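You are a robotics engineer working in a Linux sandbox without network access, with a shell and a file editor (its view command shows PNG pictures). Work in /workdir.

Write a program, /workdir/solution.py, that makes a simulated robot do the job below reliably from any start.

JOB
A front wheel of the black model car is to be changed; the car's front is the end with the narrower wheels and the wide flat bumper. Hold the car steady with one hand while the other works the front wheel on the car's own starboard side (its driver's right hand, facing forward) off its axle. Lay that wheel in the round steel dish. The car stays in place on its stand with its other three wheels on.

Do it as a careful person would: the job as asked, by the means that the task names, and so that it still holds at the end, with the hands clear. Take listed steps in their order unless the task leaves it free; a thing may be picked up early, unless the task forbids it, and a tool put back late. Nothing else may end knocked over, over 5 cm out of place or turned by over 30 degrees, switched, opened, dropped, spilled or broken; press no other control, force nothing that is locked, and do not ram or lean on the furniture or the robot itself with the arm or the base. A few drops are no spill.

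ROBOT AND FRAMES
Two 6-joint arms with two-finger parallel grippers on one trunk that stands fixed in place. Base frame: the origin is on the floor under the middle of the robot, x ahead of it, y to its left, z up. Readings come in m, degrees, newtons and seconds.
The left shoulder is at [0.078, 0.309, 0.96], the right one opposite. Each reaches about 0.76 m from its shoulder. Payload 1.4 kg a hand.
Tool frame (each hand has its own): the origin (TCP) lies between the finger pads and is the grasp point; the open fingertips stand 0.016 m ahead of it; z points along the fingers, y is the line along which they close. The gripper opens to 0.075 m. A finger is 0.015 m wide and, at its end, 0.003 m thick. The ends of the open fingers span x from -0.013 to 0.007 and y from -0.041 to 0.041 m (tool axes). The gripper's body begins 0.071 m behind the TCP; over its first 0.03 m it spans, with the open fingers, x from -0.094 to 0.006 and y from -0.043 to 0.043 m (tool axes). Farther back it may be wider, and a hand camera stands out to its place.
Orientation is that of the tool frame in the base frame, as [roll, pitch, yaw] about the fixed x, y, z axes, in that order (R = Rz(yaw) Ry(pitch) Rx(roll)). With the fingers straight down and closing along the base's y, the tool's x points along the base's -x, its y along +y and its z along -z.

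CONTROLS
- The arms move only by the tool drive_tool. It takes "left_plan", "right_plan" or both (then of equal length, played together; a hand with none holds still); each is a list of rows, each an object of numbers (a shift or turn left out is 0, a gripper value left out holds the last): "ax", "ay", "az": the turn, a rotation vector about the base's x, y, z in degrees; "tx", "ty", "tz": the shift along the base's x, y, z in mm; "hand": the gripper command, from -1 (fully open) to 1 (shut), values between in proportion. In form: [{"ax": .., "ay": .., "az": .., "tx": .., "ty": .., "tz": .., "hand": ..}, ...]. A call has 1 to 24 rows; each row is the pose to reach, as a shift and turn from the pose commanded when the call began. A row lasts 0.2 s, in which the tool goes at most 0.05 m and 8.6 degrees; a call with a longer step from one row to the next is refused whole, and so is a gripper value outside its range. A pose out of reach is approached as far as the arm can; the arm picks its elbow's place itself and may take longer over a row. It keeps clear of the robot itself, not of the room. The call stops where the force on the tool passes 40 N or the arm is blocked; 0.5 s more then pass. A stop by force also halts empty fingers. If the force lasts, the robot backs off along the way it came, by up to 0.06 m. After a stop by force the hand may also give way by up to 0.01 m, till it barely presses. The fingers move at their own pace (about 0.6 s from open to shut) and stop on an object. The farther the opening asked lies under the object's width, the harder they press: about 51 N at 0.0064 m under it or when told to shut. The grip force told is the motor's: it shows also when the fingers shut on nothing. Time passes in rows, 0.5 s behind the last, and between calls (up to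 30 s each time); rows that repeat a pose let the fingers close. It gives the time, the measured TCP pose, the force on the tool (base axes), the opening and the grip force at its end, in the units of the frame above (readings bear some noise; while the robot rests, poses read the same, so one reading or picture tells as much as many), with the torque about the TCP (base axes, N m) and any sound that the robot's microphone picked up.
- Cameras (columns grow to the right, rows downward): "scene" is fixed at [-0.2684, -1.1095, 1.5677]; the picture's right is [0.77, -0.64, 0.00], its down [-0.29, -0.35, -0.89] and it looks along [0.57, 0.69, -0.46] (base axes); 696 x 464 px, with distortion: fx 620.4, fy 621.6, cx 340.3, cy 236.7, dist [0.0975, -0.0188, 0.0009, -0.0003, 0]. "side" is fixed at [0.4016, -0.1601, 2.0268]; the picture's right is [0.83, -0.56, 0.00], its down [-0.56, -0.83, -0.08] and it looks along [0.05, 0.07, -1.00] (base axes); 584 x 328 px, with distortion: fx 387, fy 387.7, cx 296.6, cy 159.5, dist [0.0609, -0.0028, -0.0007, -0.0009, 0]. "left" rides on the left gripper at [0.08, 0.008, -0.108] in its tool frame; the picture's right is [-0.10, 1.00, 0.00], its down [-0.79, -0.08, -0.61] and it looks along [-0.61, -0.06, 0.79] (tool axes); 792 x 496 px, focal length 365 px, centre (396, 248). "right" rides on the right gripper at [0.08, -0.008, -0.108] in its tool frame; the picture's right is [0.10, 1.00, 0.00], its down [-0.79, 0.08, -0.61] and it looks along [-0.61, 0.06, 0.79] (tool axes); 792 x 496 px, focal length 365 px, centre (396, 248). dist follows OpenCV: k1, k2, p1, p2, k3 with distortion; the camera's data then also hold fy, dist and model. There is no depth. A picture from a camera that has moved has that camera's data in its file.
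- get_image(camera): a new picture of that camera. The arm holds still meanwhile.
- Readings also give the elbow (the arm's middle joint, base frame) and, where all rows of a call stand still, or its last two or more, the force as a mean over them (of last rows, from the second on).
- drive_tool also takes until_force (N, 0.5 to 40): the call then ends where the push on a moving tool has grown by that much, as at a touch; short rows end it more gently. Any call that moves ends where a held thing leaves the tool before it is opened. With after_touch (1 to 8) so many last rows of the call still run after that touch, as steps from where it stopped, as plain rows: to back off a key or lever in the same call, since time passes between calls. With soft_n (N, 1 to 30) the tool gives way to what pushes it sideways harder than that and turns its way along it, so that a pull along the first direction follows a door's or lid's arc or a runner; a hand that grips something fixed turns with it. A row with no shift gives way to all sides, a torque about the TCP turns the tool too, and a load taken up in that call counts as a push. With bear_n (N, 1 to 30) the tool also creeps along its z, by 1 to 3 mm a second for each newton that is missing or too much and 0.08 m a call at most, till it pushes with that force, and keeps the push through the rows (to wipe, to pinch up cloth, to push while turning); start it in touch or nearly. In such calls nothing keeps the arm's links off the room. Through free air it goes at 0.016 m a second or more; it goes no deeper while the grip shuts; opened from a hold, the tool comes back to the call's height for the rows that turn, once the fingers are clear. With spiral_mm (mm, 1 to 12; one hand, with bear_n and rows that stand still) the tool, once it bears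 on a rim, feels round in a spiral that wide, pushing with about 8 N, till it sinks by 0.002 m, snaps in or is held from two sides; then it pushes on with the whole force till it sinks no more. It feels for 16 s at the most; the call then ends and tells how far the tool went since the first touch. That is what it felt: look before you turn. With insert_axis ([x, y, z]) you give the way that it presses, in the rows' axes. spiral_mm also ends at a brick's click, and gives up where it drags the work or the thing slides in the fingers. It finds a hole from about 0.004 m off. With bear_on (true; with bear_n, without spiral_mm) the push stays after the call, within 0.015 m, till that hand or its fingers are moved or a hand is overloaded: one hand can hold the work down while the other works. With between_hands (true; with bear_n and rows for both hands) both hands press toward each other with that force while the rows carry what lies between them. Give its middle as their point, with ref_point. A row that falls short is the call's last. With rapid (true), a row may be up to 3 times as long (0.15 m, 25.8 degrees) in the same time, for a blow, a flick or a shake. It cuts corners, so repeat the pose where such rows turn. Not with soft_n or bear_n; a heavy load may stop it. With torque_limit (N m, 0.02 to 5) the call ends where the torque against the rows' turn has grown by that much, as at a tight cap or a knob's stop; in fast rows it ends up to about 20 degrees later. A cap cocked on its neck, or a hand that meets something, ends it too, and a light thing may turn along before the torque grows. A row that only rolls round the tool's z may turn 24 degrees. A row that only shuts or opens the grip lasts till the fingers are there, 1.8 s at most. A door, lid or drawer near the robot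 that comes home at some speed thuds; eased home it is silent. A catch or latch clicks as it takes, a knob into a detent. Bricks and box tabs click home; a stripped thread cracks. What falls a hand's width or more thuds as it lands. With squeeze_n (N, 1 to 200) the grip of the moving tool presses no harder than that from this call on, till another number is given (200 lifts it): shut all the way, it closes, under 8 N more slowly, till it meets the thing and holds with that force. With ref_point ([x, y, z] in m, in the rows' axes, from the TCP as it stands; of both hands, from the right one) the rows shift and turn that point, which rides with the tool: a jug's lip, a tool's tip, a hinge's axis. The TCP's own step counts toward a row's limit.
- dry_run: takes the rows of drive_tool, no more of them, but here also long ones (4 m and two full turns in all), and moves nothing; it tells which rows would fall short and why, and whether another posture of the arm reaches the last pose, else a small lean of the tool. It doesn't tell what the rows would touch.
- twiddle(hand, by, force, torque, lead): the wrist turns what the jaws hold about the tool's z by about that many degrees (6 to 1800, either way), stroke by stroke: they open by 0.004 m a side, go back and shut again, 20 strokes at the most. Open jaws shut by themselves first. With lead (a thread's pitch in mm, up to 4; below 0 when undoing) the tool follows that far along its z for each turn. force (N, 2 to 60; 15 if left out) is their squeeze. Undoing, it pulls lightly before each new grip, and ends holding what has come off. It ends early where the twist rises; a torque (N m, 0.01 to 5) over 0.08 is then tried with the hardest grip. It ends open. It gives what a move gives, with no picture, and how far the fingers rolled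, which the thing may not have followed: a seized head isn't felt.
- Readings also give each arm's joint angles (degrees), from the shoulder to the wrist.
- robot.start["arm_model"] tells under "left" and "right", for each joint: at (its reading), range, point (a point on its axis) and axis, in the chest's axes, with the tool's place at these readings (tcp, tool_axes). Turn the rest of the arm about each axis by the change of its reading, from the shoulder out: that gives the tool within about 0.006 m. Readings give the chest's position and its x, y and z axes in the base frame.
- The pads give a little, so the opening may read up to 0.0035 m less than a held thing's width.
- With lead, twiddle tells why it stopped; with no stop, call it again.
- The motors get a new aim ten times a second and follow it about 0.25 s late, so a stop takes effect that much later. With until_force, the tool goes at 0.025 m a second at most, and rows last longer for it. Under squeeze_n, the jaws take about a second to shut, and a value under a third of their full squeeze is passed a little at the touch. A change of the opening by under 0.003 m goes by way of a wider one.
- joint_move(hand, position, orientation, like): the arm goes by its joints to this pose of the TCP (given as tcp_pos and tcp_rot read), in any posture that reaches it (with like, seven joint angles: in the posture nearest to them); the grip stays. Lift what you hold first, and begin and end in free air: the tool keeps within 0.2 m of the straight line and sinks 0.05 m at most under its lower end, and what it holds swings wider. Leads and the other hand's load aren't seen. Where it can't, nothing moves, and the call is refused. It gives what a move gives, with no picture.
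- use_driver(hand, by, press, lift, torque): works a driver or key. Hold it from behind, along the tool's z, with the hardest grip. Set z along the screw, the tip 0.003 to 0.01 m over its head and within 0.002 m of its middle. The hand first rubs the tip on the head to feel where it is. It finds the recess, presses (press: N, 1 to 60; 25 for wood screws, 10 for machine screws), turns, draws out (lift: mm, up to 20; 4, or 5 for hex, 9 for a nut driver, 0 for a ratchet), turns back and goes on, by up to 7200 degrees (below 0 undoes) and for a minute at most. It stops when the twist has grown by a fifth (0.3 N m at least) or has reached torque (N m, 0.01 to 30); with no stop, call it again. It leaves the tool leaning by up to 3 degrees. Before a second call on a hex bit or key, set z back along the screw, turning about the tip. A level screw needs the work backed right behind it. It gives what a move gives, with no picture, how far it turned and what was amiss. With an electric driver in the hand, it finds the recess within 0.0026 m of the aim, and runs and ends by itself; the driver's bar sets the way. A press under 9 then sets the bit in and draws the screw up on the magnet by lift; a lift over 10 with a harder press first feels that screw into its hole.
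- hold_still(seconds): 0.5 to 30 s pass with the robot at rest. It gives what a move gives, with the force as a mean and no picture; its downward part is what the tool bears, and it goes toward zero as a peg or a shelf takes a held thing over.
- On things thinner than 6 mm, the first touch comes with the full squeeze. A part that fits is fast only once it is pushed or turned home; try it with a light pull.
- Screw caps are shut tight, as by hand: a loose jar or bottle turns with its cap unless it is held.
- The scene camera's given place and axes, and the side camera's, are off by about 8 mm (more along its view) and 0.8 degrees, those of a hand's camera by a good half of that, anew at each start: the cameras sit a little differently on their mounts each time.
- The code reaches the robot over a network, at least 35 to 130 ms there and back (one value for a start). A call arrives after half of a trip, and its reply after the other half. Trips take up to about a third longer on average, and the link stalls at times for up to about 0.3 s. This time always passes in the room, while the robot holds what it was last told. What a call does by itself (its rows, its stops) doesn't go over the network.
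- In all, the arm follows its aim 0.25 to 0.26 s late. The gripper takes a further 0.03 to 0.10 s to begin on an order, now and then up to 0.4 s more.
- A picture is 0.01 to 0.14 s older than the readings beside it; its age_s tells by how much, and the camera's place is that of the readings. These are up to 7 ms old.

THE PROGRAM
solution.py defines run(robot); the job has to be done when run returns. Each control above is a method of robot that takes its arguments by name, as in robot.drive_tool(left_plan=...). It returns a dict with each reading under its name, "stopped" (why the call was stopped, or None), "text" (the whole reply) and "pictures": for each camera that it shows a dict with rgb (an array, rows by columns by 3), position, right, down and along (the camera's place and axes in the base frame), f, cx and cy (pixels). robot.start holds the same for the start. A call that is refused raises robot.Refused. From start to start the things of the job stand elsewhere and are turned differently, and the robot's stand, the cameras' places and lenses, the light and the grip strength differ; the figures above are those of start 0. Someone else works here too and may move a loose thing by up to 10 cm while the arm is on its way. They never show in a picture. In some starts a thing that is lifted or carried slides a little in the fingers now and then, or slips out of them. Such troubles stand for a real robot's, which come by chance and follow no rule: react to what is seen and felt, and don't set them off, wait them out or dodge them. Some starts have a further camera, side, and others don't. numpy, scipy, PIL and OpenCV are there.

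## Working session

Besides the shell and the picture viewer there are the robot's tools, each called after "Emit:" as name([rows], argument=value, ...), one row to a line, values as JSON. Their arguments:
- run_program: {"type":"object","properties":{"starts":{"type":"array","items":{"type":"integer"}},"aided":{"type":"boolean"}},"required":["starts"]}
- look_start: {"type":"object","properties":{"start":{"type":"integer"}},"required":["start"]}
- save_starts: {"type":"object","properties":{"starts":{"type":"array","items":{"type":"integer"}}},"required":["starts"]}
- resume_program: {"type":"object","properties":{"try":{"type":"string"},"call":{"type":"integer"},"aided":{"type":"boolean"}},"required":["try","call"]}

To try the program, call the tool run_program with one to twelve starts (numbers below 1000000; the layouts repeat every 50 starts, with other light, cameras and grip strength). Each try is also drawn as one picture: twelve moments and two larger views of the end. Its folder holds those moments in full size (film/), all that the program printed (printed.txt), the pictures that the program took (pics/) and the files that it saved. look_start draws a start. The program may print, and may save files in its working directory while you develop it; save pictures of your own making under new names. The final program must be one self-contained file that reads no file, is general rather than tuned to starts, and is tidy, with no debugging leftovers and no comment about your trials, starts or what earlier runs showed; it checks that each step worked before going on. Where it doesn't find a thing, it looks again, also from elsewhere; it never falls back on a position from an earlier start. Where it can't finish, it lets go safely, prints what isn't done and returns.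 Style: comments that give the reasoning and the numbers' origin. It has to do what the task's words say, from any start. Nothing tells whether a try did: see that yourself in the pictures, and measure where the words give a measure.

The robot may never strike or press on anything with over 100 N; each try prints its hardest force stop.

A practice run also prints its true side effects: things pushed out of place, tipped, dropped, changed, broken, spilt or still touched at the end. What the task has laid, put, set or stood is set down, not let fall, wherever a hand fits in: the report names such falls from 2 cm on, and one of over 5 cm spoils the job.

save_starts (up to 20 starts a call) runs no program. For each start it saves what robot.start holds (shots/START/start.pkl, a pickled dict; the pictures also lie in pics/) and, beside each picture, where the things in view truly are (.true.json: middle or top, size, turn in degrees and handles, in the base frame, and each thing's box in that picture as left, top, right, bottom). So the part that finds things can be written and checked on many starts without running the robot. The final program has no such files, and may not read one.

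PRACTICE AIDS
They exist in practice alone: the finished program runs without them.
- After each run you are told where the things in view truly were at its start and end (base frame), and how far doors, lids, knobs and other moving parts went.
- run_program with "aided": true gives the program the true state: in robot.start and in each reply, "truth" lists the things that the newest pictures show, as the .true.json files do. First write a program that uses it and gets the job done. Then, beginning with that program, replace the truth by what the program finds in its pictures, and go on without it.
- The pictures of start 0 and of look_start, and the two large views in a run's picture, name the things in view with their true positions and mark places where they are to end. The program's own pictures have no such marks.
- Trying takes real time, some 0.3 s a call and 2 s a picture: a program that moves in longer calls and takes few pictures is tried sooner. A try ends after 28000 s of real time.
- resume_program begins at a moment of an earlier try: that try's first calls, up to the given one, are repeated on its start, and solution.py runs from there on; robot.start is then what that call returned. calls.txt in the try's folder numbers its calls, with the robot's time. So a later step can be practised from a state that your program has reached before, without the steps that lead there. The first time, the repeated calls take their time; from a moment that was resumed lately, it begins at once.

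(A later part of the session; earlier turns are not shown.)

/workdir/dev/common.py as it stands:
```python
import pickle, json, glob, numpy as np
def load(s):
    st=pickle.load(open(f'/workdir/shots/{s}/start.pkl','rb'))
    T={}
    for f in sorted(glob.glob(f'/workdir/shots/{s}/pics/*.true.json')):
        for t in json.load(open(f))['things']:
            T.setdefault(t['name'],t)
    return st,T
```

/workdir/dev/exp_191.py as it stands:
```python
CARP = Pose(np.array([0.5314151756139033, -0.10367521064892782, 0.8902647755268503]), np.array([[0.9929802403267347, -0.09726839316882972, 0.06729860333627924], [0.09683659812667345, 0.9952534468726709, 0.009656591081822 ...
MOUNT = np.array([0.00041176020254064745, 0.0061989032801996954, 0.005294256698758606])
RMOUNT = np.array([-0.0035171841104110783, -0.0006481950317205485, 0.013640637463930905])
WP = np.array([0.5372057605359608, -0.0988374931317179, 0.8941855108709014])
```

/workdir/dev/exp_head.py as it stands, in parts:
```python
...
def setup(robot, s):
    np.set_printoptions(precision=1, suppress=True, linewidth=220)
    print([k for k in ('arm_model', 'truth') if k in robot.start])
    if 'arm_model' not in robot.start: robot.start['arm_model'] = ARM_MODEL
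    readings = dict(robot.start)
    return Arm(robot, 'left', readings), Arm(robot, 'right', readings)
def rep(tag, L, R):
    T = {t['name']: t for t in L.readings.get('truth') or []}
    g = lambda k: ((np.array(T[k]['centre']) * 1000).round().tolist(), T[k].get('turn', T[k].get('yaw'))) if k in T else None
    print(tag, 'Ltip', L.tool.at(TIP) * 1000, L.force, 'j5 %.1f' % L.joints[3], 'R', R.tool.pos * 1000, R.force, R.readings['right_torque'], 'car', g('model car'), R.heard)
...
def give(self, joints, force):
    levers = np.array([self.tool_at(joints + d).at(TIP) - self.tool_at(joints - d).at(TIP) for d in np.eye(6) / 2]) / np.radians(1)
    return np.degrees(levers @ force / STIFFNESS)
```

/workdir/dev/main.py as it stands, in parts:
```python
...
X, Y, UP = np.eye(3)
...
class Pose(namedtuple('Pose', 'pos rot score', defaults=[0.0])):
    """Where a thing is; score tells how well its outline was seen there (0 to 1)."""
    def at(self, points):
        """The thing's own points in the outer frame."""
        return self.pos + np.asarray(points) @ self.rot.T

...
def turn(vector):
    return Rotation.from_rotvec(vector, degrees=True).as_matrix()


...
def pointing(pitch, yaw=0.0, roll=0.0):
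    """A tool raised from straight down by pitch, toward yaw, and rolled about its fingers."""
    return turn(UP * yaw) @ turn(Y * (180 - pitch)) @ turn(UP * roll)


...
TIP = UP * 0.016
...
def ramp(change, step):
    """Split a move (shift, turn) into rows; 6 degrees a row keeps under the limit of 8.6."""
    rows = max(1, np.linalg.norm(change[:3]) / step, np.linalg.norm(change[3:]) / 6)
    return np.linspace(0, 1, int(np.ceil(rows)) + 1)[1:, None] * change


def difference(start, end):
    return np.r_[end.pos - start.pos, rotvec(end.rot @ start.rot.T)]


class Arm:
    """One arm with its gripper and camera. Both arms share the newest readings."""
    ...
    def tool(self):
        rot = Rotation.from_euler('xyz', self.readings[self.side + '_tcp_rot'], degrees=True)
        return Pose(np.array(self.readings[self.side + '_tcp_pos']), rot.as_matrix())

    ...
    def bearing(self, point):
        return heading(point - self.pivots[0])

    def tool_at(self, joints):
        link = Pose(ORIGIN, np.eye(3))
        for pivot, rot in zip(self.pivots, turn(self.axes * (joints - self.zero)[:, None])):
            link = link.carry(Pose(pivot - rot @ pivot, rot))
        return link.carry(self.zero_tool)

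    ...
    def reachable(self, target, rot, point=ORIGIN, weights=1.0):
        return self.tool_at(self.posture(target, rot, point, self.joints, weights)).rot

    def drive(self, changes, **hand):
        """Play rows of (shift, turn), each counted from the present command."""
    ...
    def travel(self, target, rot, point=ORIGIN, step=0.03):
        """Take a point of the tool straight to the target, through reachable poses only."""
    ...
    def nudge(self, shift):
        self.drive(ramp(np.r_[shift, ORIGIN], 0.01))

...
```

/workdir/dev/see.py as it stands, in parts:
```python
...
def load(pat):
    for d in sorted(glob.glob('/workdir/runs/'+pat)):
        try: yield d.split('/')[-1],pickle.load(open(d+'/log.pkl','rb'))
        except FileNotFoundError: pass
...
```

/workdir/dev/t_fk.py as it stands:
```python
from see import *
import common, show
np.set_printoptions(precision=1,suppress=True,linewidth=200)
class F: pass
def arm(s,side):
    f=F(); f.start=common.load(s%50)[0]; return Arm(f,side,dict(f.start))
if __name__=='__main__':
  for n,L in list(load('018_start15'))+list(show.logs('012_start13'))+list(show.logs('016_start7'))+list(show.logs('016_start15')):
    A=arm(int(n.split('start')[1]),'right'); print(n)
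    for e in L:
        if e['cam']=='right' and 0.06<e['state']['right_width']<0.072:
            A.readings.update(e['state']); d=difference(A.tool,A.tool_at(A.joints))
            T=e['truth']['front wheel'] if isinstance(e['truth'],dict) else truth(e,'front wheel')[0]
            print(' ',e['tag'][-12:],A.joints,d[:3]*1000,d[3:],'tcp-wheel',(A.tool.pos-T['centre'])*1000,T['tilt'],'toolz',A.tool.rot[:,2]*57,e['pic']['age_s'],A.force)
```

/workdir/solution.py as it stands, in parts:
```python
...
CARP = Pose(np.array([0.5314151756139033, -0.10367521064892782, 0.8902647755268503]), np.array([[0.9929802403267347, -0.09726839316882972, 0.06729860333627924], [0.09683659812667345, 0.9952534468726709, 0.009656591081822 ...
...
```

```bash
cd /workdir; cat > dev/t_tau.py <<'E'
from t_fk import *
np.set_printoptions(precision=2,suppress=True,linewidth=200)
for pat in sys.argv[1:]:
  for n,L in load(pat):
    A=arm(int(n.split('start')[1]),'left')
    for i,e in enumerate(L):
        if e['cam']=='left' and ('press' in e['tag'] or 'pull' in e['tag'] or (i==10 and 'hold' in e['tag'])):
            A.readings.update(e['state']); q=A.joints
            J=np.array([difference(A.tool_at(q-d),A.tool_at(q+d)) for d in np.eye(6)/2]); J[:,:3]/=np.radians(1)
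            tau=J@np.r_[A.force,e['state']['left_torque']]
            lev=np.array([A.tool_at(q+d).at(TIP)-A.tool_at(q-d).at(TIP) for d in np.eye(6)/2])/np.radians(1)@turn(UP*A.bearing(A.tool.pos))
            f=np.linalg.solve(lev[[1,3]][:,[0,2]],tau[[1,3]])
            print(n,i,'q',q[1:4],'pitch %.0f'%np.degrees(np.arccos(-A.tool.rot[2,2])),'tau',tau[[1,2,3,4]],'lev5',lev[3,[0,2]],'f(j2,j5)',f,'fk',difference(A.tool,A.tool_at(q))[:3]*1000)
E
python dev/t_tau.py '018*' '019*' '020*'; grep "hold_car" runs/018_start41/notes.txt | cut -c1-160
```

```text
018_start15 10 q [60.8 33.3 48.9] pitch 37 tau [-10.45  -5.97  -1.44   0.15] lev5 [-0.22 -0.13] f(j2,j5) [-3.95 17.41] fk [-0.13  0.34  0.83]
018_start47 10 q [61.  36.  40.9] pitch 42 tau [-9.4  -4.22  0.11  0.37] lev5 [-0.21 -0.15] f(j2,j5) [-12.05  15.81] fk [-0.09 -0.21 -0.22]
018_start7 10 q [53.5 41.8 58.3] pitch 26 tau [-8.58 -3.4   1.13  0.16] lev5 [-0.24 -0.09] f(j2,j5) [-10.75  16.53] fk [-0.14 -0.23  0.56]
019_start104 9 q [59.1 40.7 37.1] pitch 43 tau [-2.85 -0.5   0.91  0.39] lev5 [-0.2  -0.16] f(j2,j5) [-8.38  5.18] fk [0.16 0.1  0.44]
019_start104 13 q [59.9 39.7 37.7] pitch 43 tau [-8.41 -3.96 -0.24  0.3 ] lev5 [-0.21 -0.15] f(j2,j5) [-9.35 14.09] fk [ 0.29  0.11 -0.51]
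019_start133 9 q [58.7 38.9 44.7] pitch 38 tau [-5.01 -3.91 -2.04 -0.07] lev5 [-0.22 -0.13] f(j2,j5) [4.53 7.79] fk [-0.17  0.58 -0.48]
019_start133 13 q [58.5 39.8 43.9] pitch 38 tau [-9.12 -3.98  0.29  0.37] lev5 [-0.22 -0.14] f(j2,j5) [-11.18  15.95] fk [-0.5  -0.31 -0.14]
019_start52 9 q [56.  39.8 53. ] pitch 31 tau [-6.03 -4.44 -2.02  0.25] lev5 [-0.23 -0.11] f(j2,j5) [ 3.97 10.1 ] fk [ 0.45 -0.02  0.63]
019_start52 13 q [56.3 39.7 52.8] pitch 31 tau [-10.07  -5.62  -1.01   0.12] lev5 [-0.23 -0.11] f(j2,j5) [-3.97 17.78] fk [0.67 0.05 0.67]
019_start63 9 q [49.6 50.1 47.8] pitch 32 tau [-3.36 -1.6   0.04  0.34] lev5 [-0.23 -0.11] f(j2,j5) [-3.24  6.16] fk [0.03 0.46 0.39]
019_start63 13 q [49.7 50.7 47. ] pitch 33 tau [-8.55 -4.15 -0.    0.22] lev5 [-0.23 -0.12] f(j2,j5) [-7.85 15.65] fk [0.09 0.34 0.03]
019_start75 9 q [46.3 53.8 55.1] pitch 25 tau [-4.72 -2.79 -0.44  0.33] lev5 [-0.24 -0.08] f(j2,j5) [-1.22  9.13] fk [ 0.12 -0.2   0.05]
019_start75 13 q [46.7 53.6 54.9] pitch 25 tau [-7.68 -2.38  1.75  0.34] lev5 [-0.24 -0.08] f(j2,j5) [-12.4   15.75] fk [ 0.41 -0.12 -0.14]
019_start91 9 q [63.2 37.7 30.1] pitch 49 tau [-3.72 -2.79 -1.45  0.22] lev5 [-0.19 -0.17] f(j2,j5) [2.69 5.39] fk [-0.26 -0.24 -0.14]
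019_start91 20 q [62.2 39.4 29.8] pitch 49 tau [-4.87 -3.47 -1.65  0.12] lev5 [-0.19 -0.17] f(j2,j5) [2.15 7.2 ] fk [-0.45 -0.24  0.04]
020_start141 9 q [62.4 39.4 29.1] pitch 49 tau [-4.52 -3.38 -1.72  0.05] lev5 [-0.19 -0.18] f(j2,j5) [3.04 6.57] fk [ 0.19  0.51 -0.28]
020_start141 20 q [61.9 39.3 31.4] pitch 48 tau [-3.2  -1.67 -0.35  0.23] lev5 [-0.19 -0.17] f(j2,j5) [-2.69  5.12] fk [-0.58 -0.39 -0.53]
020_start191 9 q [62.2 39.4 29.4] pitch 49 tau [-4.72 -3.28 -1.49  0.12] lev5 [-0.19 -0.17] f(j2,j5) [1.37 7.03] fk [0.21 0.04 0.99]
020_start191 14 q [63.1 38.6 28.7] pitch 50 tau [-6.47 -4.82 -2.52 -0.05] lev5 [-0.19 -0.18] f(j2,j5) [4.66 9.34] fk [-0.46 -0.19 -0.28]
020_start191 15 q [63.1 38.7 28.4] pitch 50 tau [-5.9  -4.02 -1.81  0.22] lev5 [-0.19 -0.18] f(j2,j5) [1.41 8.75] fk [-0.01 -0.08 -0.19]
020_start191 23 q [62.5 38.8 29.9] pitch 49 tau [-3.47 -2.71 -1.49 -0.06] lev5 [-0.19 -0.17] f(j2,j5) [3.32 4.98] fk [-0.01 -0.23  0.35]
020_start91 9 q [62.6 39.  29.2] pitch 49 tau [-4.38 -3.91 -2.43 -0.07] lev5 [-0.19 -0.18] f(j2,j5) [7.36 5.99] fk [-0.52 -0.44 -0.18]
020_start91 13 q [63.2 38.5 28.8] pitch 50 tau [-4.15 -1.4   0.43  0.52] lev5 [-0.19 -0.18] f(j2,j5) [-8.99  7.04] fk [ 0.05  0.37 -0.44]
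020_start91 14 q [63.2 38.5 28.6] pitch 50 tau [-4.72 -2.52 -0.64  0.29] lev5 [-0.19 -0.18] f(j2,j5) [-3.64  7.42] fk [-0.06  0.   -0.37]
020_start91 22 q [62.4 39.2 29.4] pitch 49 tau [-4.64 -3.52 -1.82  0.09] lev5 [-0.19 -0.17] f(j2,j5) [3.44 6.73] fk [0.02 0.11 0.21]
020_start97 9 q [56.2 46.  32.7] pitch 45 tau [-5.28 -4.05 -1.98 -0.03] lev5 [-0.2  -0.16] f(j2,j5) [3.39 8.09] fk [0.13 0.12 0.3 ]
020_start97 16 q [57.  44.6 33.7] pitch 45 tau [-5.21 -1.92  0.41  0.4 ] lev5 [-0.2  -0.16] f(j2,j5) [-9.2   8.91] fk [-0.12 -0.33  0.67]
28.6 l take_wheel_off/hold_car/grip d[0, 0, 0] -> [0.3302, 0.1607, 1.1103] F[-0.3, -0.4, -0.1] w0.0000 q[29, 0, 0, 76, 80, 98, 15] 
31.9 l take_wheel_off/hold_car/travel d[242, -164, -113] -> [0.5683, -0.0024, 0.999] F[-9.2, 6.6, -3.1] w0.0000 q[34, 41, 0, 55, 40, 91, -53] 
    #8 take_wheel_off/hold_car NOSE [ 0.5346 -0.1006  0.8874] 0.53 d[ -7. -22.  23.] r[-1.4  2.5  6.9]
34.0 l take_wheel_off/hold_car/travel d[35, -46, -46] -> [0.606, -0.0481, 0.9497] F[-2.5, 1.0, 0.2] w0.0000 q[36, 61, 0, 31, 44, 91, -52] 
    #9 take_wheel_off/hold_car NOSE [ 0.5266 -0.1027  0.8783] 0.55 d[-8. -2. -9.] r[-1.8  3.4  6.1]
36.3 l take_wheel_off/hold_car/travel d[5, -13, -36] -> [0.6144, -0.0602, 0.9254] F[1.7, -1.2, 1.6] w0.0000 q[37, 64, 0, 33, 37, 92, -52] 
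38.1 l take_wheel_off/hold_car/travel d[-4, -1, -29] -> [0.6205, -0.067, 0.9163] F[1.1, -0.2, 3.3] w0.0000 q[37, 64, 0, 35, 32, 92, -51] 
39.5 l take_wheel_off/hold_car/press d[-16, 10, -40] -> [0.6221, -0.0689, 0.9144] F[-9.0, 6.7, 5.2] w0.0000 q[37, 66, 0, 32, 34, 93, -51] 
```

```bash
cd /workdir; cat >> dev/exp_head.py <<'E'
_drive = Arm.drive
def _tracked(self, changes, **hand):
    try: _drive(self, changes, **hand)
    except Setback:
        self.cmd = self.tool; raise
    c = getattr(self, 'cmd', self.tool); self.cmd = Pose(c.pos + changes[-1][:3], turn(changes[-1][3:]) @ c.rot)
Arm.drive = _tracked
def ik(A, P):
    return least_squares(lambda q: difference(A.tool_at(q), P) * [1000, 1000, 1000, 3, 3, 3], A.joints).x
def err(A): return (ik(A, A.cmd) - ik(A, A.tool))[:5]
E
cat > dev/exp1.py <<'E'
def run(robot):
    L, R = setup(robot, 41); car = CARP; L.low[2] = 35
    R.nudge(-X * 0.05)
    where = lambda: ((L.tool.at(TIP) - car.pos) @ car.rot * 1000).round(1)
    for k, (slant, Ns) in enumerate(((0, (12,)), (0.2, (4, 6, 7, 8, 9, 10, 11, 12, 13)), (0.45, (6, 9, 11, 13, 15, 17, 19)), (0.45, (15, 17, 19)))):
        spot = car.at([0.076, 0.033, 0.021]); rot = L.reachable(spot + UP * 0.01, pointing(24, L.bearing(spot), 50), TIP)
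        L.travel(spot + UP * 0.025, rot, TIP, 0.015)
        if k: print('air', err(L), L.force)
        L.travel(spot + UP * 0.012, rot, TIP, 0.01)
        if k: print('air', err(L), L.force)
        L.travel(spot - UP * 0.004, rot, TIP, 0.005); q = ik(L, L.tool)
        if k: print('touch', where(), q, err(L), L.force)
        f = turn(UP * -22) @ [slant, 0, -1]
        for N in Ns:
            g = give(L, q, f * N); why = ''; goal = L.tool_at(q + g); before = ik(L, L.tool)
            try: L.drive(ramp(difference(L.cmd, goal), 0.012))
            except Setback as w: why = 'BLOCKED would be %s' % (q + g - before)[:5]
            print(slant, N, where(), 'err', err(L), L.force, why)
            if why: break
        L.drive(ramp(difference(L.cmd, Pose(L.tool.pos + [-0.01, 0.007, 0.04], L.tool.rot)), 0.015)); print('up', err(L), L.force)
    rep('end', L, R)
E
cat dev/main.py dev/exp_head.py dev/exp_191.py dev/exp1.py > solution.py
```

```text
(no output)
```

Emit:
resume_program(try="020_start191", call=22)

```text
start 191: the program ran to its end; ended at 70 s after 27 calls; force stops 0; side effects: none; picture: runs/024_start191/film.png
truly, at the start (base frame, m): model car middle [0.634, 0.019, 0.936], turned -90.0 degrees; right front axle middle [0.522, -0.098, 0.896], turned to -0.0 degrees (shut 0.0, open 360.0); steel parts dish middle [0.655, -0.466, 0.871], turned 108.0 degrees; right rear axle middle [0.508, 0.194, 0.901], turned to -0.0 degrees (shut 0.0, open 360.0); rear wheel middle [0.512, 0.194, 0.901], turned -86.0 degrees; right rear battery strap middle [0.543, 0.083, 0.896], turned -90.0 degrees; pack A connector middle [0.543, 0.034, 0.907], turned to -0.0 degrees (shut 0.0, open 40.0); spur gear middle [0.568, 0.151, 0.906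], turned to 0.0 degrees (shut 0.0, open 360.0); battery pack middle [0.538, 0.048, 0.9], turned -87.0 degrees; pinion gear middle [0.573, 0.118, 0.91], turned to -0.0 degrees (shut 0.0, open 360.0); right battery plug middle [0.544, 0.01, 0.907], turned 3.0 degrees; front wheel middle [0.528, -0.097, 0.896], turned -86.0 degrees; red battery lead middle [0.544, -0.021, 0.908]; right front battery strap middle [0.549, -0.01, 0.895], turned -90.0 degrees; right steering knuckle middle [0.534, -0.097, 0.896], turned to 0.0 degrees (shut -14.0, open 14.0); black battery lead middle [0.55, -0.021, 0.909]
truly, at the end (base frame, m): model car middle [0.634, 0.019, 0.936], turned -90.0 degrees; right front axle middle [0.522, -0.098, 0.896], turned to 0.0 degrees (shut 0.0, open 360.0); steel parts dish middle [0.655, -0.466, 0.871], turned 108.0 degrees; car power switch middle [0.59, -0.013, 0.915], slid to 0.0 (shut 0.0, open 0.004); black battery lead middle [0.551, -0.021, 0.909]; red battery lead middle [0.544, -0.021, 0.908]; right front battery strap middle [0.549, -0.01, 0.895], turned -90.0 degrees; right steering knuckle middle [0.534, -0.097, 0.896], turned to 0.0 degrees (shut -14.0, open 14.0); right battery plug middle [0.544, 0.009, 0.907], turned 4.0 degrees; front wheel middle [0.528, -0.097, 0.896], turned -86.0 degrees; right body post middle [0.586, -0.145, 0.909], turned to -0.0 degrees (shut -90.0, open 90.0); body clip middle [0.581, -0.146, 0.914], turned -65.0 degrees; pack A connector middle [0.543, 0.034, 0.907], turned to -0.0 degrees (shut 0.0, open 40.0); car stand middle [0.622, 0.018, 0.863], turned -90.0 degrees; left body post middle [0.676, -0.141, 0.909], turned to 0.0 degrees (shut -90.0, open 90.0); battery pack middle [0.538, 0.048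, 0.9], turned -86.0 degrees
truly, parts that move: right front axle turns from 0 (shut) to 360 (open) degrees: -0 at the start, -0 to -0 on the way, 0 at the end; right rear axle turns from 0 (shut) to 360 (open) degrees: -0 at the start, -0 to -0 on the way, -0 at the end; pack A connector turns from 0 (shut) to 40 (open) degrees: -0 at the start, -0 to -0 on the way, -0 at the end; spur gear turns from 0 (shut) to 360 (open) degrees: 0 at the start, 0 to 0 on the way, 0 at the end; pinion gear turns from 0 (shut) to 360 (open) degrees: -0 at the start, -0 to -0 on the way, -0 at the end; right steering knuckle turns from -14 (shut) to 14 (open) degrees: 0 at the start, 0 to 0 on the way, 0 at the end; car power switch slides from 0 (shut) to 4 (open) mm: 0 at the start, 0 to 0 on the way, 0 at the end; right body post turns from -90 (shut) to 90 (open) degrees: -0 at the start, -0 to -0 on the way, -0 at the end
['arm_model']
0 12 [85.2 32.8 24.5] err [0. 0. 0. 0. 0.] [ 1.9 -2.5  0.7] BLOCKED would be [ 0.   5.5  3.5 10.6 -1.8]
up [ 0.1 -0.7 -1.5 -0.8  0.1] [ 8.  -6.7 -0.1]
air [ 0.2  1.7 -2.2 -0.2 -0. ] [-4.6  3.6 -0.2]
air [ 0.2  0.6 -0.8 -1.3  0.2] [-9.2  8.3 -2.2]
touch [77.3 30.4 22. ] [ 36.8  60.6  37.9  38.   90.4 -49.6] [ 0.2  0.1  1.  -2.   0.4] [ 3.3 -1.2  1.7]
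0.2 4 [77.  33.2 20.6] err [ 0.1  1.6  1.6  1.7 -0.3] [ 1.4 -1.3  3.8] 
0.2 6 [77.2 33.2 19.5] err [ 0.1  2.7  1.3  3.7 -0.5] [-8.8  6.3  4.1] 
0.2 7 [77.8 32.2 19.8] err [ 0.1  2.8  2.4  4.  -0.6] [ 3.2 -2.   6.5] 
0.2 8 [78.3 31.  18.9] err [-0.   3.1  2.6  5.1 -0.8] [-6.   4.1  5.9] 
0.2 9 [83.4 27.2 26.1] err [0. 0. 0. 0. 0.] [ 4.2 -3.2  1.6] BLOCKED would be [-0.1  3.5  2.9  5.7 -0.9]
up [ 0.  -1.1 -1.1 -0.9  0.1] [-1.2  1.3 -2.7]
air [ 0.1 -0.5 -1.3 -1.8  0. ] [-6.6  4.8 -2.1]
air [ 0.1 -0.   1.  -2.5  0.1] [-9.8  8.3 -1. ]
touch [76.3 32.8 21.6] [ 36.8  59.3  40.7  36.5  90.5 -49.8] [ 0.1  1.1 -0.6 -1.4  0.2] [ 2.2 -0.8  2.6]
0.45 6 [78.6 33.4 19.8] err [-0.   2.3  1.4  2.7 -0.4] [-7.8  5.   3.5] 
0.45 9 [81.3 31.6 18.8] err [-0.1  3.2  2.3  4.6 -0.6] [-9.3  7.2  4.7] 
0.45 11 [87.8 25.6 26.1] err [0. 0. 0. 0. 0.] [ 2.9 -4.   0.9] BLOCKED would be [-0.2  4.1  2.8  5.4 -0.8]
up [ 0.  -1.3 -0.9 -0.9  0. ] [-0.6  1.8 -2.2]
air [ 0.  -0.1 -1.7 -0.7 -0.1] [-6.6  4.8 -1.6]
air [ 0.2  1.3 -1.2 -1.1  0. ] [ 5.4 -3.7  2. ]
touch [79.9 29.2 21.2] [ 36.8  60.8  38.2  36.9  90.6 -49.8] [ 0.2  0.7  0.  -0.6  0. ] [-2.6  2.   2.1]
0.45 15 [96.7 21.6 25.1] err [0. 0. 0. 0. 0.] [ 4.2 -2.8  1.9] BLOCKED would be [-0.6  6.6  3.5  5.9 -1.3]
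up [ 0.1 -1.2 -0.5 -1.7  0. ] [ 0.5 -0.1 -3. ]
end Ltip [611.3 -60.6 926.4] [ 0.5 -0.1 -3. ] j5 39.1 R [ 430.  -100.9  886.6] [ 0.4 -1.   0.2] [0.01, 0.02, 0.01] car None
```

```bash
cd /workdir; ls; ls dev; wc -l dev/main.py; sed -n 1,420p dev/main.py
```

```text
dev
pics
runs
shots
solution.py
start0
base.py
clear.py
common.py
crop.py
ed.py
exp1.py
exp_191.py
exp_head.py
harness.py
ik0.py
job1.py
job_dry.py
kin.py
main.py
main_v18.py
mont.py
r1.py
see.py
sfm.py
show.py
stiff.py
t_car.py
t_dish.py
t_err.py
t_fk.py
t_left.py
t_old.py
t_plan.py
t_spot.py
t_tau.py
t_tilt.py
t_tune.py
t_wheel.py
vis0.py
vis1.py
715 dev/main.py
"""Take the starboard front wheel off the model car and lay it in the steel dish.

The left hand presses the car onto its stand while the right hand grips the tyre
across its diameter, pulls it off along the axle and lays it flat in the dish.

The arms' readings are off by up to a few centimetres, differently in each posture,
and the open jaws clear the tyre by only 3 mm a side. So each hand finds its target
with its own camera, and again at every step as it closes in: camera and fingers
share the error, which then cancels.

Units are metres, degrees and newtons.
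"""
import itertools
from collections import namedtuple

import cv2
import numpy as np
from scipy import ndimage
from scipy.optimize import least_squares
from scipy.spatial.transform import Rotation


class Setback(Exception):
    """A step did not work; the text says how."""


# ------------------------------------------------------------------ geometry

X, Y, UP = np.eye(3)
ORIGIN = np.zeros(3)


class Pose(namedtuple('Pose', 'pos rot score', defaults=[0.0])):
    """Where a thing is; score tells how well its outline was seen there (0 to 1)."""

    def at(self, points):
        """The thing's own points in the outer frame."""
        return self.pos + np.asarray(points) @ self.rot.T

    def carry(self, inner):
        """A pose that is given in this frame, in the outer frame."""
        return Pose(self.at(inner.pos), self.rot @ inner.rot)

    def relate(self, outer):
        """A pose that is given in the outer frame, in this frame."""
        return Pose((outer.pos - self.pos) @ self.rot, self.rot.T @ outer.rot)


def turn(vector):
    return Rotation.from_rotvec(vector, degrees=True).as_matrix()


def rotvec(rot):
    return Rotation.from_matrix(rot).as_rotvec(degrees=True)


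def heading(vector):
    return np.degrees(np.arctan2(vector[1], vector[0]))


def pointing(pitch, yaw=0.0, roll=0.0):
    """A tool raised from straight down by pitch, toward yaw, and rolled about its fingers."""
    return turn(UP * yaw) @ turn(Y * (180 - pitch)) @ turn(UP * roll)


def box(xs, ys, zs):
    return np.array(list(itertools.product(xs, ys, zs)), float)


def rings(radius, *xs):
    """Circles round the x axis; two of them span a cylinder."""
    angles = np.linspace(0, 2 * np.pi, 48, endpoint=False)
    return np.array([(x, radius * np.cos(a), radius * np.sin(a)) for x in xs for a in angles])


# -------------------------------------------------------------------- models
# A model is a list of convex parts: (corner points, tint, probes along the outline).
# A tint weighs log red, green and blue such that the part exceeds its surroundings
# by 1 or more. Only differences across an outline count, so exposure and colour cast
# drop out. The sizes are the things' own, measured in pictures from several sides.

BLACK = np.float32([-2, 0, 0])  # bench, floor and wall are all rich in red
GREEN = np.float32([-2, 2, 0])
ORANGE = np.float32([2, 0, -2])
STEEL = np.float32([0, -3, 3])  # grey on a yellow bench

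# A front wheel, x along the axle and inboard. Off the ground, light shows through its spokes.
WHEEL_RADIUS, WHEEL_HALF = 0.0345, 0.0175
TYRE = rings(WHEEL_RADIUS, -WHEEL_HALF, WHEEL_HALF)
LOOSE_WHEEL = [(TYRE, BLACK, 90)]
WHEEL = LOOSE_WHEEL + [(rings(0.023, -0.016), -BLACK, 60)]
LYING = turn(Y * 90)

# The car, from the middle of its starboard front wheel: x to port, y aft, z up.
# The bumper and the narrow and wide wheels tell which end is which.
STRAPS = np.array([[0.0295, 0.085, 0.019], [0.0295, 0.178, 0.019]])
STRAP = np.vstack([box((-0.0245, 0.0245), (-0.008, 0.008), (0,)),
                   box((-0.0325,), (-0.008, 0.008), (-0.014,))])
SLEEVE = np.vstack([box((0.065,), (0.053, 0.059), (0.022, 0.032)),
                    box((0.091,), (0.054, 0.060), (0.026, 0.036))])
BUMPER = box((-0.0165, 0.2195), (-0.09, -0.054), (-0.015,))
PORT_HOLLOW = rings(0.0257, 0.175) + [0, 0.008, 0.017]
REAR_TYRE = rings(0.036, -0.032, 0.032) + [0.004, 0.291, 0.005]
CHASSIS = [(PORT_HOLLOW, BLACK, 25), (STRAP + STRAPS[0], GREEN, 30), (SLEEVE, ORANGE, 30)]
NOSE = CHASSIS + [(TYRE, BLACK, 50)]
CAR = NOSE + [(STRAP + STRAPS[1], GREEN, 30), (REAR_TYRE, BLACK, 50), (BUMPER, STEEL, 30)]
DECK = np.array([0.096, 0.025, 0.016])  # bare plate, well clear of the switch and the leads

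# The dish, from the middle of its rim.
DISH_RADIUS, DISH_DEPTH, DISH_HEIGHT = 0.073, 0.0285, 0.042
DISH = [(rings(DISH_RADIUS, 0)[:, ::-1], STEEL, 80)]

# The hand, in the tool frame; the finger is given from its pad outward.
TIP = UP * 0.016
FINGER = np.array([(0.004, -0.001, 0.018), (0.004, 0.003, 0.018),
                   (0.004, 0.025, -0.06), (-0.09, -0.001, -0.06)])
PALM = box((-0.09, 0.004), (-0.06, 0.06), (-0.061, -0.09))


# -------------------------------------------------------------------- vision

def sample(image, pixels):
    return cv2.remap(image, pixels.astype(np.float32), None, cv2.INTER_LINEAR,
                     borderMode=cv2.BORDER_REPLICATE)


class View:
    """A hand camera's picture, in which models are found by their outlines."""

    def __init__(self, picture, mount):
        axes = np.array([picture['right'], picture['down'], picture['along']], float).T
        self.axes = Rotation.from_matrix(axes).as_matrix()
        self.pos = np.array(picture['position']) + self.axes @ mount
        self.focal, self.centre = picture['f'], np.array([picture['cx'], picture['cy']])
        # The blur and the added 8 keep the grain in black parts from counting as contrast.
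        self.log = np.log(cv2.GaussianBlur(np.float32(picture['rgb']), (0, 0), 0.8) + 8)
        self.clear = np.zeros(self.log.shape[:2], np.float32)
        self.clear[2:-2, 2:-2] = 1

    def project(self, points):
        local = (points - self.pos) @ self.axes
        return local[..., :2] / np.maximum(local[..., 2:], 0.01) * self.focal + self.centre

    def ray(self, pixel):
        return self.axes @ np.r_[(pixel - self.centre) / self.focal, 1]

    def hide(self, points):
        """Ignore what lies behind this solid."""
        cv2.fillConvexPoly(self.clear, cv2.convexHull(np.int32(self.project(points))), 0)

    def outline(self, corners, pose, count):
        """Evenly spaced points on a part's outline, and their outward normals in the picture."""
        pixels = self.project(pose.at(corners))
        hull = cv2.convexHull(np.float32(pixels), returnPoints=False)[:, 0]
        after = np.roll(hull, -1)
        sides = pixels[after] - pixels[hull]
        lengths = np.linalg.norm(sides, axis=1) + 1e-9
        ends = np.cumsum(lengths)
        marks = (np.arange(count) + 0.5) * ends[-1] / count
        i = np.searchsorted(ends, marks)
        rest = ((ends[i] - marks) / lengths[i])[:, None]
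        points = corners[hull[i]] * rest + corners[after[i]] * (1 - rest)
        return points, sides[i, ::-1] * [1, -1] / lengths[i, None]

    def match(self, model, pose, moves, gap):
        """For each move (shift, turn) of the pose: the mean contrast between gap pixels
        inside and outside the model's outlines, and the share of them that is in view."""
        pivot = np.mean([corners.mean(0) for corners, _, _ in model], axis=0)
        turns = (turn(moves[:, 3:]) @ pose.rot).transpose(0, 2, 1)
        contrast, seen = [], []
        for corners, tint, count in model:
            points, normals = self.outline(corners, pose, count)
            pixels = self.project(pose.at(pivot) + moves[:, None, :3] + (points - pivot) @ turns)
            image = cv2.GaussianBlur(self.log @ tint, (0, 0), gap / 2.5)
            step = sample(image, pixels - gap * normals) - sample(image, pixels + gap * normals)
            seen.append(sample(self.clear, pixels))
            contrast.append(np.tanh(step) * seen[-1])
        return np.hstack(contrast).mean(1), np.hstack(seen).mean(1)

    def refine(self, model, pose, shift, angle):
        """Fit a model that is within about shift and angle of the pose. Each round draws
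        poses round the best of the last, and looks at a narrower band along the outline."""
        random = np.random.default_rng(0)
        pivot = np.mean([corners.mean(0) for corners, _, _ in model], axis=0)
        spread = np.r_[np.broadcast_to(shift, 3), np.broadcast_to(angle, 3)]
        widest = 0.6 * np.max(shift) * self.focal / np.linalg.norm(pose.at(pivot) - self.pos)
        scatter, drift = np.eye(6), np.zeros(6)
        for gap in np.geomspace(max(widest, 2), 1.5, 12):
            draws = random.multivariate_normal(np.zeros(6), scatter, 500)
            contrast, _ = self.match(model, pose, draws * spread, gap)
            # A slight pull toward the guess settles what the picture leaves open.
            best = draws[np.argsort(0.01 * ((draws + drift) ** 2).sum(1) - contrast)[:40]]
            scatter = 0.25 * scatter + 0.75 * best.T @ best / len(best)
            drift += best.mean(0)
            move = best.mean(0) * spread
            rot = turn(move[3:]) @ pose.rot
            pose = Pose(pose.at(pivot) + move[:3] - rot @ pivot, rot)
        contrast, seen = self.match(model, pose, np.zeros((1, 6)), 2.5)
        # Up to half of the outline may be hidden without lowering the score.
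        return pose._replace(score=contrast[0] / max(seen[0], 0.5))

    def search(self, model, pose, span, angle):
        """Find a model anywhere within span of the pose: refine the likeliest few places."""
        count = 20000
        span = np.broadcast_to(span, 3)
        moves = np.zeros((count, 6))
        moves[:, :3] = np.random.default_rng(0).uniform(-span, span, (count, 3))
        pitch = max(0.005, np.cbrt(np.prod(2 * span) / count))
        gap = 0.6 * pitch * self.focal / np.linalg.norm(pose.pos - self.pos)
        contrast, _ = self.match(model, pose, moves, gap)
        fits = []
        for _ in range(3):
            shift = moves[contrast.argmax(), :3]
            fits.append(self.refine(model, Pose(pose.pos + shift, pose.rot), pitch, angle))
            contrast[np.linalg.norm(moves[:, :3] - shift, axis=1) < 3 * pitch] = -1
        return likeliest(fits)


def likeliest(fits):
    return max(fits, key=lambda fit: fit.score, default=Pose(ORIGIN, np.eye(3)))


def spot_car(view):
    """Take each pair of green patches for the battery straps, and fit the whole car to it."""
    green = ndimage.binary_opening(view.log @ GREEN > 0.8, iterations=2)
    labels, _ = ndimage.label(ndimage.binary_closing(green, iterations=3))
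    largest = np.argsort(-np.bincount(labels.ravel())[1:])[:4] + 1
    rays = [view.ray(np.argwhere(labels == label).mean(0)[::-1]) for label in largest]
    rays = [ray / -ray[2] for ray in rays if ray[2] < 0]
    fits = []
    for front, rear in itertools.permutations(rays, 2):
        # Both straps lie at one height, so their known spacing gives the distance.
        drop = np.linalg.norm(STRAPS[1] - STRAPS[0]) / np.linalg.norm(rear - front)
        if 0.12 < drop < 0.5:
            rot = turn(UP * (heading(rear - front) - 90))
            guess = Pose(view.pos + front * drop - rot @ STRAPS[0], rot)
            fits.append(view.refine(CAR, view.refine(CAR, guess, 0.015, (3, 3, 6)), 0.006, 3))
    return likeliest(fits)


# ---------------------------------------------------------------------- arms

# N m per radian, from how far each joint gives under a push. The wrist is the soft part.
STIFFNESS = np.array([80.0, 80.0, 80.0, 10.0, 10.0, 10.0])
OPEN, SHUT = -1, 1


def ramp(change, step):
    """Split a move (shift, turn) into rows; 6 degrees a row keeps under the limit of 8.6."""
    rows = max(1, np.linalg.norm(change[:3]) / step, np.linalg.norm(change[3:]) / 6)
    return np.linspace(0, 1, int(np.ceil(rows)) + 1)[1:, None] * change


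def difference(start, end):
    return np.r_[end.pos - start.pos, rotvec(end.rot @ start.rot.T)]


class Arm:
    """One arm with its gripper and camera. Both arms share the newest readings."""

    def __init__(self, robot, side, readings):
        self.robot, self.side, self.readings = robot, side, readings
        model = robot.start['arm_model'][side]
        chest = Pose(np.array(robot.start['chest position']), np.eye(3))
        self.live = [i for i, axis in enumerate(model['axis']) if np.any(axis)]
        axes = np.array(model['axis'], float)[self.live]
        self.axes = axes / np.linalg.norm(axes, axis=1)[:, None]
        self.pivots = chest.at(model['point'])[self.live]
        self.zero = np.array(model['at'])[self.live]
        tool_axes = Rotation.from_matrix(np.transpose(model['tool_axes'])).as_matrix()
        self.zero_tool = chest.carry(Pose(model['tcp'], tool_axes))
        # The command runs ahead of the soft joints, so plans leave room before the
        # joints' stops, and more before the straight elbow, where the readings go astray.
        self.low, self.high = np.array(model['range'], float)[self.live].T + [[6], [-6]]
        self.low[2] = 40
        self.mount = ORIGIN  # the camera's offset from its given place, in its own axes
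        self.held = None     # the wheel's pose in the tool frame while it is gripped
        self.lean = np.zeros(6)  # how far the command lies beyond what the hand presses on
        self.way_out = []    # tool poses that lead back into free air, the nearest last
        self.heard = ''

    @property
    def tool(self):
        rot = Rotation.from_euler('xyz', self.readings[self.side + '_tcp_rot'], degrees=True)
        return Pose(np.array(self.readings[self.side + '_tcp_pos']), rot.as_matrix())

    @property
    def joints(self):
        return np.array(self.readings[self.side + '_joint angles'])[self.live]

    @property
    def width(self):
        return self.readings[self.side + '_width']

    @property
    def force(self):
        return np.array(self.readings[self.side + '_contact_force'])

    def bearing(self, point):
        return heading(point - self.pivots[0])

    def tool_at(self, joints):
        link = Pose(ORIGIN, np.eye(3))
        for pivot, rot in zip(self.pivots, turn(self.axes * (joints - self.zero)[:, None])):
            link = link.carry(Pose(pivot - rot @ pivot, rot))
        return link.carry(self.zero_tool)

    def posture(self, target, rot, point, start, weights=1.0):
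        """Joints that put a point of the tool on the target, as near to rot as reach allows."""
        def miss(joints):
            tool = self.tool_at(joints)
            return np.r_[(tool.at(point) - target) * 5000, rotvec(tool.rot @ rot.T) * weights]
        start = np.clip(start, self.low + 1, self.high - 1)
        return least_squares(miss, start, bounds=(self.low, self.high)).x

    def reachable(self, target, rot, point=ORIGIN, weights=1.0):
        return self.tool_at(self.posture(target, rot, point, self.joints, weights)).rot

    def drive(self, changes, **hand):
        """Play rows of (shift, turn), each counted from the present command."""
        rows = [dict(zip(('tx', 'ty', 'tz', 'ax', 'ay', 'az'),
                         np.r_[change[:3] * 1000, change[3:]].tolist()), **hand)
                for change in changes]
        try:
            reply = self.robot.drive_tool(**{self.side + '_plan': rows})
        except self.robot.Refused as why:
            raise Setback(f'a move of the {self.side} arm was refused: {why}') from why
        self.readings.update(reply)
        self.heard = str(reply.get('heard', ''))
        if reply['stopped']:
            self.lean = np.zeros(6)  # a stop puts the command back on the tool
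            raise Setback(f'the {self.side} arm was stopped: {reply["stopped"]}')

    def travel(self, target, rot, point=ORIGIN, step=0.03):
        """Take a point of the tool straight to the target, through reachable poses only."""
        tool, joints = self.tool, self.joints
        here = Pose(tool.at(point), tool.rot)
        path = ramp(difference(here, Pose(target, self.reachable(target, rot, point))), step)
        rows = []
        for change in path[:24]:
            joints = self.posture(here.pos + change[:3], turn(change[3:]) @ here.rot, point, joints)
            rows.append(difference(tool, self.tool_at(joints)))
        self.drive(rows)
        if len(path) > 24:
            self.travel(target, rot, point, step)

    def nudge(self, shift):
        self.drive(ramp(np.r_[shift, ORIGIN], 0.01))

    def settle(self, target, rot, tolerance):
        """Travel slowly, then work off what friction has left, short of overshooting."""
        self.travel(target, rot, step=0.012)
        for _ in range(4):
            if np.linalg.norm(target - self.tool.pos) < tolerance:
                break
            self.nudge(0.7 * (target - self.tool.pos))

    def grip(self, command):
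        self.drive(np.zeros((3, 6)), hand=command)

    def press(self, force):
        """Have the fingertips, which rest on something, push with this force: command
        each joint ahead by what it gives under the load. At more than 7 degrees the
        arm would count as blocked, so the force is cut down to stay below that."""
        joints = self.joints
        levers = np.array([self.tool_at(joints + d).at(TIP) - self.tool_at(joints - d).at(TIP)
                           for d in np.eye(6) / 2]) / np.radians(1)
        give = np.degrees(levers @ force / STIFFNESS)
        give /= max(1, np.abs(give).max() / 5.6)
        before, self.lean = self.lean, difference(self.tool_at(joints), self.tool_at(joints + give))
        self.drive(ramp(self.lean - before, 0.012))

    def back_out(self):
        if self.lean.any():
            self.press(ORIGIN)
        while self.way_out:
            pose = self.way_out.pop()
            self.travel(pose.pos, pose.rot, step=0.02)

    def look(self):
        """A new picture, without what the hand and the wheel in it cover."""
        view = View(self.robot.get_image(camera=self.side)['pictures'][self.side], self.mount)
        finger = FINGER + Y * self.width / 2
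        for solid in (finger, finger * [1, -1, 1], PALM):
            view.hide(self.tool.at(solid))
        return view

    def stand_by(self, y, yaw, pitch=27):
        """Go to a place high before the bench; at this pitch the camera overlooks it."""
        self.travel(np.array([0.33, y, 1.11]), pointing(pitch, yaw))


# ------------------------------------------------------------- looking round

# Scores from which a fit is believed; true fits score about half as much again.
CAR_SEEN, WHEEL_SEEN, WHEEL_IN_HAND, DISH_SEEN = 0.32, 0.38, 0.5, 0.58

# Places (y, yaw) to look from, in turn: the left arm's for the car, the right's for the dish.
CAR_LOOKOUTS = [(0.16, -12), (0.26, -30), (0.22, 10)]
DISH_LOOKOUTS = [(-0.40, -5), (-0.20, 5), (-0.46, -25), (-0.30, -30)]


def calibrate(arm, y):
    """Find where the camera sits on its mount, from the open fingertips against the wall."""
    for pitch in (62, 72, 54):
        arm.stand_by(y, 0, pitch)
        view = arm.look()
        grey = np.exp(view.log).mean(2)
        across, misses = [], []
        for tip in arm.tool.at(box((0.003,), (-0.0385, 0.0385), (0.016,))):
            corner = np.int32(view.project(tip)) - 50
            patch = grey[corner[1]:corner[1] + 110, corner[0]:corner[0] + 100]
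            labels, _ = ndimage.label(patch < 0.5 * np.percentile(patch, 75))
            # The finger comes up from below, and is the darkest thing there.
            rows, columns = np.nonzero(labels == labels[60:].flat[patch[60:].argmin()])
            ray = view.ray(corner + [columns[rows <= rows.min() + 3].mean(), rows.min()])
            across.append(np.eye(3) - np.outer(ray, ray) / (ray @ ray))
            misses.append(across[-1] @ (tip - view.pos))
        across, misses = np.vstack(across), np.concatenate(misses)
        offset = np.linalg.lstsq(across, misses, rcond=None)[0]
```

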